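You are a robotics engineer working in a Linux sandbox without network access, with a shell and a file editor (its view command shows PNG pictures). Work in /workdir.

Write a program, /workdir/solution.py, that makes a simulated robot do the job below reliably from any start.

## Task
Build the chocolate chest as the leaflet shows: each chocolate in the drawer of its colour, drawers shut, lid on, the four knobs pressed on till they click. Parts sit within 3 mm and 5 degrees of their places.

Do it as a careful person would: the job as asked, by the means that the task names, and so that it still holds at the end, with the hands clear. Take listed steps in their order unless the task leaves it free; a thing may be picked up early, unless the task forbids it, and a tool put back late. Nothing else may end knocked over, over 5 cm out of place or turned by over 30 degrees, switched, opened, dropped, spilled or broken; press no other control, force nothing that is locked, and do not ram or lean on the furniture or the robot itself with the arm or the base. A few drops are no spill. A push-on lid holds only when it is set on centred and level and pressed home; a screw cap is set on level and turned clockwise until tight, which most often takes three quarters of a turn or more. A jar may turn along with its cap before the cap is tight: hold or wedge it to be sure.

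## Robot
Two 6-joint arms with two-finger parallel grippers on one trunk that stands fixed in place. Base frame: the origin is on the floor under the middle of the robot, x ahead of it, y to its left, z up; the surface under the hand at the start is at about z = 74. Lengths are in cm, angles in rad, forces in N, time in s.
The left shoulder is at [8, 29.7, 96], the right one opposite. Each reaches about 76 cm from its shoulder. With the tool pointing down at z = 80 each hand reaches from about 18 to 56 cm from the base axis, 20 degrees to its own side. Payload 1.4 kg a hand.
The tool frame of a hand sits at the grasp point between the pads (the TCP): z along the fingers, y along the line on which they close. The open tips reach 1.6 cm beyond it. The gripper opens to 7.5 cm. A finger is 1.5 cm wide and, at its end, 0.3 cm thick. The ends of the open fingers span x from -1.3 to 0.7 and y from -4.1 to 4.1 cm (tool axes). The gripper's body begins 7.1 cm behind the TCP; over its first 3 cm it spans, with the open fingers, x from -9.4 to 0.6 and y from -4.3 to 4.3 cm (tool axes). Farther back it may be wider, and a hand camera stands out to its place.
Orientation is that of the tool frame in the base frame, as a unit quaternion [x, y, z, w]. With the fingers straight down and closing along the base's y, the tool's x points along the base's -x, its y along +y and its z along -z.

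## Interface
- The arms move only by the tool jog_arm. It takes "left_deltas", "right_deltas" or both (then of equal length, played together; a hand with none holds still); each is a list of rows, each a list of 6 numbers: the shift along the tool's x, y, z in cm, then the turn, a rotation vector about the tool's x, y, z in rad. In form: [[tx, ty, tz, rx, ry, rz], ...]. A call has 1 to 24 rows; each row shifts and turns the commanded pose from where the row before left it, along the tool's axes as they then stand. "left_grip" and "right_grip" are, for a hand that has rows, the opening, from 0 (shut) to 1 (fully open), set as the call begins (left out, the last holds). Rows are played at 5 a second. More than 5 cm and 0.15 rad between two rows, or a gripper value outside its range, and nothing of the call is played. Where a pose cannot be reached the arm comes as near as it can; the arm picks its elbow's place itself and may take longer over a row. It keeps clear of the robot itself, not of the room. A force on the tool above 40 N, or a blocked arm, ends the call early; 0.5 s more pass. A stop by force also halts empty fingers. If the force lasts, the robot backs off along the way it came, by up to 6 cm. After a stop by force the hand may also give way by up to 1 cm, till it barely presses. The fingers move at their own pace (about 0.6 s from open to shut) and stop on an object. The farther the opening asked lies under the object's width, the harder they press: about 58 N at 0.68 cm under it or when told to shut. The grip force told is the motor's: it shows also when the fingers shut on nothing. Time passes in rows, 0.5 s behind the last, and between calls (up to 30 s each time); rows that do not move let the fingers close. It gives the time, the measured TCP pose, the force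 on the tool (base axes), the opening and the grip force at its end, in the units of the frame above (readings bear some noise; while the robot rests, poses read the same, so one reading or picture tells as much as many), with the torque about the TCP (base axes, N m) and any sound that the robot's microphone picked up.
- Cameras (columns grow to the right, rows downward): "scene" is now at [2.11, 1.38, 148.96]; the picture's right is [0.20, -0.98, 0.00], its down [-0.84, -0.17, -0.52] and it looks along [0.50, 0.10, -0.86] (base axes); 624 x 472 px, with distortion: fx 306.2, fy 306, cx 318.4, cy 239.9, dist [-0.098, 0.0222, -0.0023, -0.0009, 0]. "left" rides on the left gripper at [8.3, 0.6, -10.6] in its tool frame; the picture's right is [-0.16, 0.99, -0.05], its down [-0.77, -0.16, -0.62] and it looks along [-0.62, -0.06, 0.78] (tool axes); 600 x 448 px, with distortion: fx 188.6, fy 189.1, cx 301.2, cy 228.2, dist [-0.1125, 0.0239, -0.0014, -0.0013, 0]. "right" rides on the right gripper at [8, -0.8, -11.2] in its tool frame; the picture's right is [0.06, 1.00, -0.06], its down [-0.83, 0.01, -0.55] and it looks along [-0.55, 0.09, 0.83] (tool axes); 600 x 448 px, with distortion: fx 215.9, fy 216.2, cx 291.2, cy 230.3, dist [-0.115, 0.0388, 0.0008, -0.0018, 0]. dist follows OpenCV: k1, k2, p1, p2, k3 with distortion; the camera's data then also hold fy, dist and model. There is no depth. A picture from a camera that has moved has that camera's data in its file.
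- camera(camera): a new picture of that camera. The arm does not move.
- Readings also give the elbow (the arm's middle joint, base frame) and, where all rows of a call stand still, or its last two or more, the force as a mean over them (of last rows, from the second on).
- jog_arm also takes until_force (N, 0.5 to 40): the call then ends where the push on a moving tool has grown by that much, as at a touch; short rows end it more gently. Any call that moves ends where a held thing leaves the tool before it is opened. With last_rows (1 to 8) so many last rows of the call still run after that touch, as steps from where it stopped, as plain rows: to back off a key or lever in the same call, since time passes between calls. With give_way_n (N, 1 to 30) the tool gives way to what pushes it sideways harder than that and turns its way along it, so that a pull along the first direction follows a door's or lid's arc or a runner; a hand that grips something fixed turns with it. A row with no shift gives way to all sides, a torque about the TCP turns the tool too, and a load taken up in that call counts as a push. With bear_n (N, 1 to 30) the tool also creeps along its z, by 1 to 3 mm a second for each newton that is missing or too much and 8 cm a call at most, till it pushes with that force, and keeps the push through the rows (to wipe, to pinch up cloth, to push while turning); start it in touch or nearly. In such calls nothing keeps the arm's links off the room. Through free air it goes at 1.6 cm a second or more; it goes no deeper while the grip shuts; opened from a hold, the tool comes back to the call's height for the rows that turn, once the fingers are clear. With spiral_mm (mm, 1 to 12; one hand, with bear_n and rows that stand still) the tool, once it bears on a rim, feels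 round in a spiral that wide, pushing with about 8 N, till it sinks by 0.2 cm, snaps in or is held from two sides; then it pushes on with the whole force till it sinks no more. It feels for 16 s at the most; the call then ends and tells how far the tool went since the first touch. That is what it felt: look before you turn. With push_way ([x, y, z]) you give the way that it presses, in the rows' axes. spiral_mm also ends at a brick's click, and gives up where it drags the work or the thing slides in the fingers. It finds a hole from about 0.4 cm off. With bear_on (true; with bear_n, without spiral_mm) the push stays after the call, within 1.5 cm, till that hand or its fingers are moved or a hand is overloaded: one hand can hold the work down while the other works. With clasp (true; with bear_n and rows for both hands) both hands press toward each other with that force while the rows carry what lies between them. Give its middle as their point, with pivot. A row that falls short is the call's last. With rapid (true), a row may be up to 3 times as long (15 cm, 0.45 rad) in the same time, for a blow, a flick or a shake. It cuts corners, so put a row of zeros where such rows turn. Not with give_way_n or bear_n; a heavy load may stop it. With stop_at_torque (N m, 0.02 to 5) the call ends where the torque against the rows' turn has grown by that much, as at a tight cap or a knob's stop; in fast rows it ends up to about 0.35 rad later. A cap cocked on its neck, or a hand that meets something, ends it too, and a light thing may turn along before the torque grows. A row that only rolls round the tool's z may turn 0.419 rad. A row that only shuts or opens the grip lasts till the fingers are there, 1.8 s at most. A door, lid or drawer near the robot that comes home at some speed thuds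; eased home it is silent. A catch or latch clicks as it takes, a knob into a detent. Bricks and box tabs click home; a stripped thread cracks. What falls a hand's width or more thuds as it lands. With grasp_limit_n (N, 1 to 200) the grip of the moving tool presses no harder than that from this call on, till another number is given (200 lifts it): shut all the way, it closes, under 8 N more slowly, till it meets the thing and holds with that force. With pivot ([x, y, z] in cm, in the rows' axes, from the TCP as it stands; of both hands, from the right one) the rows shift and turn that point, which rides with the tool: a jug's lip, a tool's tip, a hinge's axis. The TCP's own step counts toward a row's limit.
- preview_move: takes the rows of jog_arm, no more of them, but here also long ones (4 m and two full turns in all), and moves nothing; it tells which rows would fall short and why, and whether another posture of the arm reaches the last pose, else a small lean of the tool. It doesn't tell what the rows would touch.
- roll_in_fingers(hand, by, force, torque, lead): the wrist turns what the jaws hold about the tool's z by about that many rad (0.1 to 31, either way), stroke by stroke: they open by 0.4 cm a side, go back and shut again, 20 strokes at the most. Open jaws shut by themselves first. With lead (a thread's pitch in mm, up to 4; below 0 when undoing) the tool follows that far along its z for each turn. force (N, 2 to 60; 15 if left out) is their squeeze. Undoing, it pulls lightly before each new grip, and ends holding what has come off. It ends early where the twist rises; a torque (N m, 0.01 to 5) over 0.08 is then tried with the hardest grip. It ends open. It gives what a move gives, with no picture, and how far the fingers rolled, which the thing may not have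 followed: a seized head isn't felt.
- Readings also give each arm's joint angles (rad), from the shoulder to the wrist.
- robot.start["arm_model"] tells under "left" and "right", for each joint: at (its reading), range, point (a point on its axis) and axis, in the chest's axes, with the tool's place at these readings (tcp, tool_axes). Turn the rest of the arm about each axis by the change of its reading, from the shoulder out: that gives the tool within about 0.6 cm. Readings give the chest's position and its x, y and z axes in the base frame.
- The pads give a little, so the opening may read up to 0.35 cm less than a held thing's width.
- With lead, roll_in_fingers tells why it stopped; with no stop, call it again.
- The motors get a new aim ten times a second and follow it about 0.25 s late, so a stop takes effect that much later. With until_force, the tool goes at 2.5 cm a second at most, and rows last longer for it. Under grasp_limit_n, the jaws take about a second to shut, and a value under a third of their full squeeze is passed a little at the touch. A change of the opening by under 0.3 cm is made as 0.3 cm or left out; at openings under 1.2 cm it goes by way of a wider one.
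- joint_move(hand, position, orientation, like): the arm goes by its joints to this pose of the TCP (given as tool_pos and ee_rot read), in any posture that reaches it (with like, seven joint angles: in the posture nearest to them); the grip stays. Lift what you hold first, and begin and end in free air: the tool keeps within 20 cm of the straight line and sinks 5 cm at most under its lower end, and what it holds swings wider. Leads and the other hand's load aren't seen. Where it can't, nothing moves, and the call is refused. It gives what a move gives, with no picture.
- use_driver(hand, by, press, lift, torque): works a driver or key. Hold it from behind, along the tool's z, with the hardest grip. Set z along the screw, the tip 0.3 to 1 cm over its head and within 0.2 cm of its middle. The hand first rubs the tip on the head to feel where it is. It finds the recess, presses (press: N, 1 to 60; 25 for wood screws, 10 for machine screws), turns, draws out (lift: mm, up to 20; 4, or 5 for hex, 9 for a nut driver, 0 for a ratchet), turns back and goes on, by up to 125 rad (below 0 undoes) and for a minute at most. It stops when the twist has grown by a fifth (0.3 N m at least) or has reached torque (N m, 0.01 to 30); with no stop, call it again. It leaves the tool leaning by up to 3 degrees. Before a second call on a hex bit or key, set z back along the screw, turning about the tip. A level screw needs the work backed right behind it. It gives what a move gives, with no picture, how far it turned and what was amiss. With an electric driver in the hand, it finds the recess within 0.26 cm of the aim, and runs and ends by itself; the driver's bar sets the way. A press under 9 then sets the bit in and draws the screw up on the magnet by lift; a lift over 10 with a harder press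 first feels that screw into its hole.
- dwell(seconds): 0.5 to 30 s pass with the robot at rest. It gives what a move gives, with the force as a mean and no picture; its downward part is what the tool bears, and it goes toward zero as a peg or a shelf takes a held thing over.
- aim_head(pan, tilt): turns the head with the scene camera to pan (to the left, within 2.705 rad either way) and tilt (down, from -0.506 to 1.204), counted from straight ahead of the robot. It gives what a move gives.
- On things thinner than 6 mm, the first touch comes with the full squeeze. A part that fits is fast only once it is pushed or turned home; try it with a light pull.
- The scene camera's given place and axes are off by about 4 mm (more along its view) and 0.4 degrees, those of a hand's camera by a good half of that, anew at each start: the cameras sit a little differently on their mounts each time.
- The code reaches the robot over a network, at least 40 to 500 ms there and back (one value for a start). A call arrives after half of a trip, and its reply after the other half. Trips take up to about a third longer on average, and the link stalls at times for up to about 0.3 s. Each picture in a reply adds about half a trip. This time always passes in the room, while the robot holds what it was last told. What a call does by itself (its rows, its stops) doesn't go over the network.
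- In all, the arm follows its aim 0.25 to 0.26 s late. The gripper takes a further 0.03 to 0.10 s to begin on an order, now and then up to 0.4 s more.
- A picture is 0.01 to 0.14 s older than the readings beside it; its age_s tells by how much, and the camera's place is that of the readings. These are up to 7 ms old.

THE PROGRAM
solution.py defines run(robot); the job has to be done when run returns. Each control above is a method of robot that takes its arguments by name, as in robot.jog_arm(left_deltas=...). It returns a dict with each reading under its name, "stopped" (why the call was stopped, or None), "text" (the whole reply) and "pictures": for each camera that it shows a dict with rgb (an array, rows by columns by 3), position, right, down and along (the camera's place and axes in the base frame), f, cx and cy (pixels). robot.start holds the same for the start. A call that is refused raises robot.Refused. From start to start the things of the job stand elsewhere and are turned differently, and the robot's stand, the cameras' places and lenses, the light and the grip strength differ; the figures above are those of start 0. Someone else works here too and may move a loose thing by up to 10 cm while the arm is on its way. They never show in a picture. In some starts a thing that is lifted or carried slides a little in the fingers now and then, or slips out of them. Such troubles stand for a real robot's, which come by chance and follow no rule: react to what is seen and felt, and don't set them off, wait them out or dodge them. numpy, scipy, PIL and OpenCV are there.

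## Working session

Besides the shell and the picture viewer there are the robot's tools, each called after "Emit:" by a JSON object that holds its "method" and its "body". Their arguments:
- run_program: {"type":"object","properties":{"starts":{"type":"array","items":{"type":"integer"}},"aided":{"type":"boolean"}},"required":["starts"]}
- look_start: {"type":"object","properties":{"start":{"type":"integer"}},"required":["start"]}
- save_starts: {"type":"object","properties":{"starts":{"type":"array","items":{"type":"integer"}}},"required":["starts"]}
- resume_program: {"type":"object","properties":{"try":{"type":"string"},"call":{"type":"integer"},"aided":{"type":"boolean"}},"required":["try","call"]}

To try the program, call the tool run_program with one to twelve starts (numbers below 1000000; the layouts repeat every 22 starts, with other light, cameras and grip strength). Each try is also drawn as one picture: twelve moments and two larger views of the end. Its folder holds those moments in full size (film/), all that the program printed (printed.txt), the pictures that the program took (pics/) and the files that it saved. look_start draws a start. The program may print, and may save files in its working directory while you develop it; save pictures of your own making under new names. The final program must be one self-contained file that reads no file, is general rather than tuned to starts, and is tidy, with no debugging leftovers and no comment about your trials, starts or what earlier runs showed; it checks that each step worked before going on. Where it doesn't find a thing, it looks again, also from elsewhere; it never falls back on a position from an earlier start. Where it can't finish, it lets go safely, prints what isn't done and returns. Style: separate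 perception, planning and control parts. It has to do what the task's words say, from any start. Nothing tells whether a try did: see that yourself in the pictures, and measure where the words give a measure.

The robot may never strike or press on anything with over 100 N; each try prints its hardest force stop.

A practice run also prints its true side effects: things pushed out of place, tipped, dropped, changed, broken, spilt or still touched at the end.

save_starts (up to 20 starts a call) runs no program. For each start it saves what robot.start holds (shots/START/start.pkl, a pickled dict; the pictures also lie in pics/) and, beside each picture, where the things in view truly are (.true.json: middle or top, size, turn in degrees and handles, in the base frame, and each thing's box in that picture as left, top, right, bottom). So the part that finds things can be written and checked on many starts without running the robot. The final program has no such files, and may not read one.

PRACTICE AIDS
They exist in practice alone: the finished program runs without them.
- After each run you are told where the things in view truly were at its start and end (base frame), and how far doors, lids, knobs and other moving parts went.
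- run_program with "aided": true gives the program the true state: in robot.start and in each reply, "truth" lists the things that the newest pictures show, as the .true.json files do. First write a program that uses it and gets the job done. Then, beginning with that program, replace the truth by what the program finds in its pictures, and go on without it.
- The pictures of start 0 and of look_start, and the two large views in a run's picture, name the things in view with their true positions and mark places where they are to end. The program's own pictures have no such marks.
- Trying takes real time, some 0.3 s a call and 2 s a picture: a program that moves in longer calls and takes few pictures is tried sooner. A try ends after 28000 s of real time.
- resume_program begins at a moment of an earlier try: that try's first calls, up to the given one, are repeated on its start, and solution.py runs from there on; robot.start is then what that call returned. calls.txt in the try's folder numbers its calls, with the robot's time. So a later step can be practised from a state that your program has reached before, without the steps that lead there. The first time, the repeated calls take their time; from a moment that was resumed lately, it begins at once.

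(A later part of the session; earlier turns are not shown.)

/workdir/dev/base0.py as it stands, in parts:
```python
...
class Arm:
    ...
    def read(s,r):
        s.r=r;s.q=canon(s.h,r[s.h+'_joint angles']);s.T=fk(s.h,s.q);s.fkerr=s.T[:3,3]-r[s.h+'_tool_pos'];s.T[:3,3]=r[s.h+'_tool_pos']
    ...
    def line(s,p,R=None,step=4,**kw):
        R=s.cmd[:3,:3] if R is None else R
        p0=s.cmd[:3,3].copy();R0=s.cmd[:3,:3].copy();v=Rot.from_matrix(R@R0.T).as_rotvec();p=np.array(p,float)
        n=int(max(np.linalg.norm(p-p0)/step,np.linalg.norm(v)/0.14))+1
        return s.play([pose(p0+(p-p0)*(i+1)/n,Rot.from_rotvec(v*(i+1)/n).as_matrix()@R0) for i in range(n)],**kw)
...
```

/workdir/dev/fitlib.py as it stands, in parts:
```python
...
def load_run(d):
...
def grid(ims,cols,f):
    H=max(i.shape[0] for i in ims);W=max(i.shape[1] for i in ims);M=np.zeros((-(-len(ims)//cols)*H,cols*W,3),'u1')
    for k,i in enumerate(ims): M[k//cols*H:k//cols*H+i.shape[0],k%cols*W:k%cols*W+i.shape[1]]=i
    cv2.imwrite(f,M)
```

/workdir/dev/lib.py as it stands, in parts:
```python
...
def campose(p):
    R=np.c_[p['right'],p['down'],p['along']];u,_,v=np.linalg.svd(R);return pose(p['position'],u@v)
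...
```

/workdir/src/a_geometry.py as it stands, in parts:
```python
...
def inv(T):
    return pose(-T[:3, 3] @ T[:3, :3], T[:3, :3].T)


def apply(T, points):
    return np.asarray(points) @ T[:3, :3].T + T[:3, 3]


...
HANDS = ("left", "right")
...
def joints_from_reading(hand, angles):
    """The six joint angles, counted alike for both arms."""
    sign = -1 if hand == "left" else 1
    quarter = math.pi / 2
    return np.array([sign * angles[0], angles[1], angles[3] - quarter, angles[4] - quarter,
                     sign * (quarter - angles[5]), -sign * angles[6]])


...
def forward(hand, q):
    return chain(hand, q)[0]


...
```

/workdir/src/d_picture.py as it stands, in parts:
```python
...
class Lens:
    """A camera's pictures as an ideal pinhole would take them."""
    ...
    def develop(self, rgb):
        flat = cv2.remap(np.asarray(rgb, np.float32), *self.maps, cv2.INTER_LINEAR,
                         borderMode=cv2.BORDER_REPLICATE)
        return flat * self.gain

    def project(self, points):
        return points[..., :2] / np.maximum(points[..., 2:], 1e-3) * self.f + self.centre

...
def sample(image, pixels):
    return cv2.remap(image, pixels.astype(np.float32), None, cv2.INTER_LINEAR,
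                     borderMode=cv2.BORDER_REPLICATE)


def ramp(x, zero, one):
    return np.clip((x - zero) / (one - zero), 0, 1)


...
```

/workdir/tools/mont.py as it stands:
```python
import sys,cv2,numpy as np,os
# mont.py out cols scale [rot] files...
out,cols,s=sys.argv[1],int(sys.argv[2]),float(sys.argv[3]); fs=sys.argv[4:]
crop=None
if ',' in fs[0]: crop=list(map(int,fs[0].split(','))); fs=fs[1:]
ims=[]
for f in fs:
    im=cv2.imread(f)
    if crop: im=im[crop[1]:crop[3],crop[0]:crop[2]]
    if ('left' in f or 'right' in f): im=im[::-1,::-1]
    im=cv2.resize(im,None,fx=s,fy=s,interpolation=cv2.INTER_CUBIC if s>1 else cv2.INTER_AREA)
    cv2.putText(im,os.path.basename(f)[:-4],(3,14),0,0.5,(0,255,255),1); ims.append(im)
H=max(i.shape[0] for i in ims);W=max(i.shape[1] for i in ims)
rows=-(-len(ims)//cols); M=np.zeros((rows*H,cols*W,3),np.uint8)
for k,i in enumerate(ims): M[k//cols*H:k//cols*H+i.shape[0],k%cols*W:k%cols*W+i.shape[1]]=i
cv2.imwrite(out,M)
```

View /workdir/tmp/m.png

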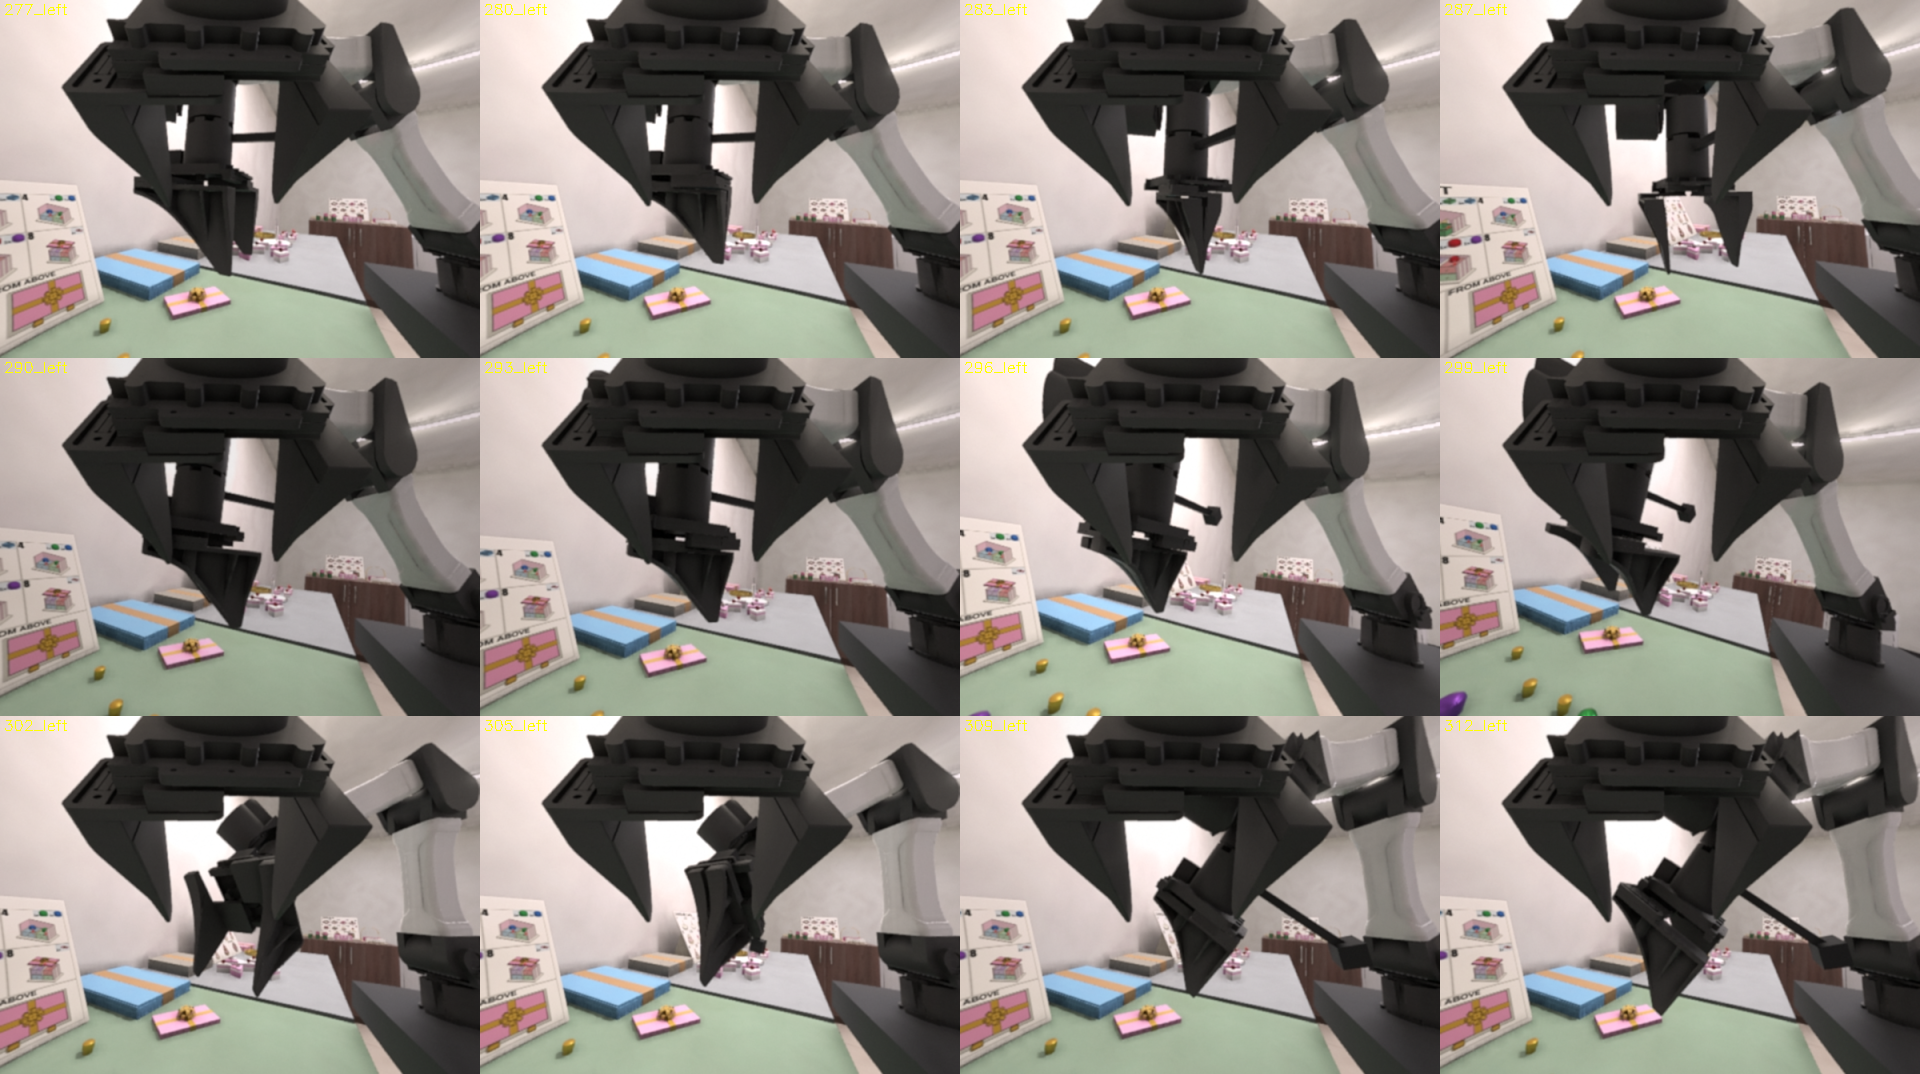

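```bash
cd /workdir && cat > dev/fing.py <<'E'
exec(open('/workdir/dev/lib.py').read())
from scipy.spatial.transform import Rotation as Rot
k=60
zs=np.arange(-7,2.5,1/k)
def rect(im,lens,Ct,P):
    return sample(im,lens.project(apply(inv(Ct),P)))
A={}
for f in glob.glob('shots/*/start.pkl'):
    r=pickle.load(open(f,'rb'))
    for h in HANDS:
        p=r['pictures'][h];lens=Lens(p);im=lens.develop(p['rgb'])
        T=forward(h,joints_from_reading(h,r[h+'_joint angles']));T[:3,3]=r[h+'_tool_pos'];Ct=inv(T)@campose(p);g=r[h+'_finger_gap']/2
        A.setdefault('C'+h,[]).append(np.r_[Ct[:3,3],Ct[:3,2],g])
        m=ramp(im.max(2),110,60).astype('f4')
        for s in(-1,1):
            xx,zz=np.meshgrid(np.arange(-6,1.5,1/k),zs);A.setdefault(('in',s),[]).append(rect(m,lens,Ct,np.dstack([xx,0*xx+s*g,zz])))
            yy,zz=np.meshgrid(np.arange(-1,4,1/k),zs);A.setdefault(('out',s),[]).append(rect(m,lens,Ct,np.dstack([0*yy+0.5,s*(g+yy),zz])))
for h in HANDS:print(h,np.mean(A['C'+h],0),np.std(A['C'+h],0),np.ptp(A['C'+h],axis=0))
ims=[]
for key in (('in',-1),('in',1),('out',-1),('out',1)):
    m=np.mean(A[key],0);ims.append(m)
    row=[]
    for z in (-6,-5,-4.5,-4,-3.5,-3,-2.5,-2,-1,0,0.5,1,1.3,1.5):
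        l=m[int((z+7)*k)];i=np.nonzero(l>0.5)[0]
        row.append((z,round(float(i[0]/k-6 if key[0]=='in' else i[-1]/k-1),2) if len(i) else None))
    print(key,row, 'tip',zs[np.nonzero((m[:,40:100] if key[0]=='out' else m[:,385:395]).max(1)>0.5)[0][-1]])
cv2.imwrite('tmp/m.png',(255-np.hstack(ims)*255).astype('u1'))
E
python3 dev/fing.py; python3 tools/mont.py tmp/m2.png 3 4 120,150,360,360 runs/008_start143/pics/{280,283,287}_left.png; python3 - <<'E'
import cv2,numpy as np
ims=[cv2.resize(cv2.imread('/workdir/runs/008_start143/pics/%d_left.png'%i)[::-1,::-1][200:360,190:410],None,fx=3,fy=3,interpolation=cv2.INTER_CUBIC) for i in (280,287,293)]
a=np.hstack(ims);a=(255*(a/255.)**0.55).astype('u1');cv2.imwrite('/workdir/tmp/m2.png',a)
E
```

```text
left [  8.162   0.825 -10.802  -0.605  -0.053   0.792   3.75 ] [0.3   0.349 0.187 0.04  0.038 0.03  0.003] [1.211 1.225 0.652 0.145 0.135 0.106 0.01 ]
right [  8.09   -0.751 -10.872  -0.606   0.061   0.79    3.75 ] [0.307 0.318 0.189 0.044 0.039 0.034 0.003] [1.267 1.123 0.619 0.133 0.135 0.103 0.01 ]
('in', -1) [(-6, -6.0), (-5, -6.0), (-4.5, -6.0), (-4, -6.0), (-3.5, -6.0), (-3, -3.52), (-2.5, -3.1), (-2, -2.93), (-1, -2.15), (0, -1.45), (0.5, -0.98), (1, -0.55), (1.3, None), (1.5, None)] tip 1.2166666666666366
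('in', 1) [(-6, -6.0), (-5, -6.0), (-4.5, -6.0), (-4, -6.0), (-3.5, -6.0), (-3, -6.0), (-2.5, -3.82), (-2, -3.57), (-1, -3.2), (0, -2.4), (0.5, -2.08), (1, -1.63), (1.3, -1.32), (1.5, -1.12)] tip 1.6166666666666352
('out', -1) [(-6, 2.67), (-5, 2.5), (-4.5, 2.33), (-4, 2.15), (-3.5, 1.93), (-3, 1.7), (-2.5, 1.47), (-2, 1.27), (-1, 0.9), (0, 0.7), (0.5, 0.62), (1, 0.55), (1.3, 0.48), (1.5, 0.38)] tip 1.4999999999999698
('out', 1) [(-6, 2.38), (-5, 2.35), (-4.5, 2.18), (-4, 1.97), (-3.5, 1.75), (-3, 1.55), (-2.5, 1.33), (-2, 1.12), (-1, 0.77), (0, 0.58), (0.5, 0.48), (1, 0.42), (1.3, 0.33), (1.5, 0.25)] tip 1.5666666666666362
```

View /workdir/tmp/m2.png

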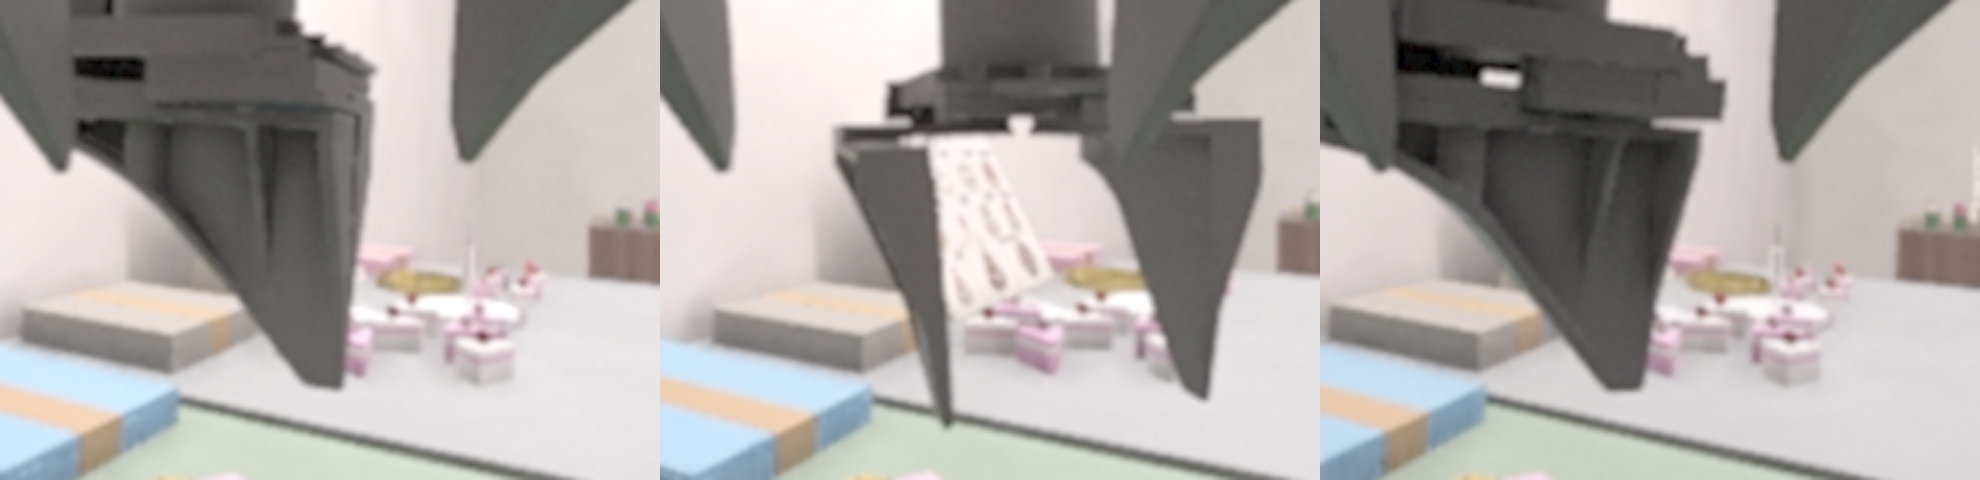

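```bash
cd /workdir && python3 - <<'E'
import pickle,numpy as np,cv2
np.set_printoptions(precision=2,suppress=True,linewidth=180)
im=np.full((400,1200,3),255,'u1')
for k,n in enumerate(('143','121')):
    R=pickle.load(open('tmp/fine_%s.pkl'%n,'rb'))
    e=np.array([r[1]-r[2] for r in R])*10;e-=e.mean(0);a=np.radians(-20);e=e@np.array([[np.cos(a),-np.sin(a),0],[np.sin(a),np.cos(a),0],[0,0,1]])
    d=np.array([r[4] for r in R])*1e3
    for f,nm in ((lambda d:d,'lin'),(lambda d:np.clip(d/4,-1,1),'clip4'),(lambda d:np.tanh(d/2),'tanh2'),(lambda d:np.tanh(d/6),'tanh6')):
        A=np.c_[f(d),np.ones(len(d))];x=np.linalg.lstsq(A,e,rcond=None)[0];print(n,nm,e.std(0),(e-A@x).std(0),x[:6].T.round(2).tolist())
    for r,ee,dd in zip(R,e,d):cv2.putText(im,r[0],(int(300+600*k+dd[0]*25),int(200-ee[1]*80)),0,0.4,(0,0,0))
    cv2.line(im,(300+600*k,0),(300+600*k,400),(0,0,255))
cv2.imwrite('tmp/m.png',im)
E
```

```text
143 lin [0.19 0.91 0.5 ] [0.16 0.48 0.24] [[0.0, 0.01, 0.02, 0.02, -0.01, -0.0], [-0.21, 0.01, -0.01, -0.01, -0.05, -0.02], [-0.01, 0.04, 0.01, 0.01, -0.0, 0.0]]
143 clip4 [0.19 0.91 0.5 ] [0.17 0.5  0.3 ] [[0.0, 0.06, 0.11, 0.13, -0.02, 0.0], [-1.12, 0.08, -0.01, 0.02, -0.19, -0.09], [-0.01, 0.44, 0.07, 0.02, 0.0, 0.02]]
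143 tanh2 [0.19 0.91 0.5 ] [0.17 0.53 0.31] [[0.01, 0.06, 0.1, 0.12, -0.01, 0.0], [-0.98, 0.05, -0.04, -0.01, -0.17, -0.12], [0.01, 0.41, 0.06, 0.02, 0.02, 0.02]]
143 tanh6 [0.19 0.91 0.5 ] [0.16 0.49 0.27] [[0.01, 0.08, 0.15, 0.21, -0.04, 0.01], [-1.61, 0.11, -0.03, -0.02, -0.34, -0.1], [-0.03, 0.5, 0.09, 0.06, 0.0, 0.02]]
121 lin [0.17 0.9  0.36] [0.13 0.5  0.15] [[0.0, 0.01, 0.01, 0.01, 0.01, 0.0], [-0.2, 0.0, 0.02, 0.03, -0.06, -0.03], [0.01, 0.03, 0.01, 0.0, -0.0, 0.0]]
121 clip4 [0.17 0.9  0.36] [0.14 0.52 0.17] [[0.02, 0.09, 0.04, 0.13, 0.04, 0.03], [-0.99, -0.03, 0.03, 0.17, -0.38, -0.12], [0.05, 0.31, 0.12, 0.04, -0.04, 0.04]]
121 tanh2 [0.17 0.9  0.36] [0.14 0.54 0.18] [[0.02, 0.09, 0.03, 0.12, 0.04, 0.04], [-0.87, -0.05, 0.04, 0.21, -0.36, -0.08], [0.05, 0.3, 0.12, 0.05, -0.04, 0.04]]
121 tanh6 [0.17 0.9  0.36] [0.13 0.51 0.16] [[0.02, 0.11, 0.06, 0.17, 0.05, 0.04], [-1.46, 0.01, 0.08, 0.3, -0.5, -0.2], [0.08, 0.36, 0.12, 0.04, -0.06, 0.04]]
```

View /workdir/tmp/m.png

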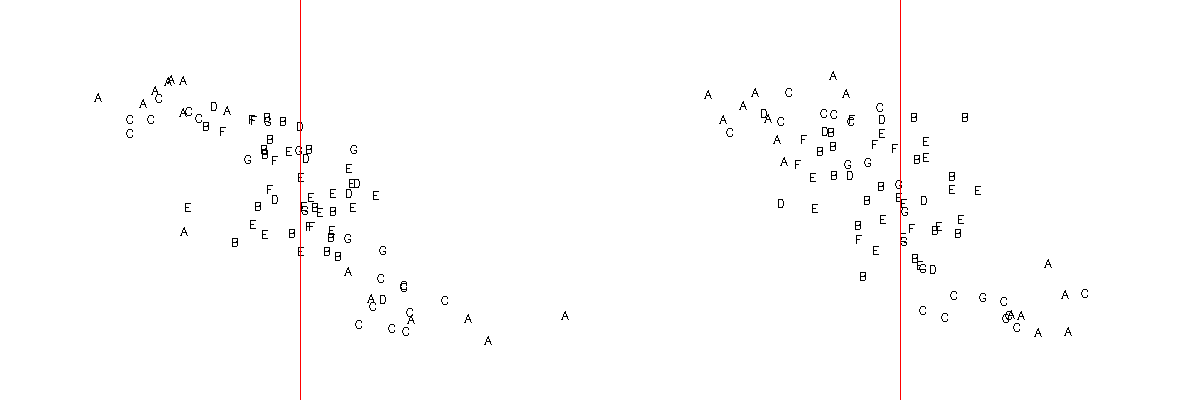

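```bash
cd /workdir && cat > dev/best.py <<'E'
exec(open('/workdir/dev/fitlib.py').read())
P,corr,Cs=pickle.load(open('tmp/ba.pkl','rb'))
ims=[]
allp=[]
for d in ('runs/008_start143','runs/008_start108','runs/006_start1','runs/006_start13'):
    for p in load_run(d):
        if p.tag!='pic':continue
        for c in Cs:
            if np.allclose(c[6],p.C0):p.C=c[0];allp.append(p)
for kind,n in (('divider',5),('lid',5),('carcass',5)):
    sc=[]
    for p in allp:
        for k,T in p.things:
            if k==kind:
                c=apply(inv(p.C)@T,[0,0,4 if k=='carcass' else 1.5]);u=p.lens.project(c)
                if k=='carcass' and (inv(T)@p.C)[1,3]>-4:continue
                if c[2]>3 and 130<u[0]<530 and 90<u[1]<250:sc.append((p.lens.f/c[2],u,p))
    sc.sort(key=lambda a:-a[0])
    for k,u,p in sc[:n]:
        r=int(k*(5.5 if kind=='divider' else 4 if kind=='lid' else 9));im=cv2.getRectSubPix(p.lens.develop(p.rgb).clip(0,255).astype('u1'),(2*r,2*r),tuple(map(float,u)))
        ims.append(cv2.resize(im[::-1,::-1,::-1],(380,380),interpolation=cv2.INTER_CUBIC))
grid(ims,5,'tmp/m.png')
E
python3 dev/best.py
```

```text
(no output)
```

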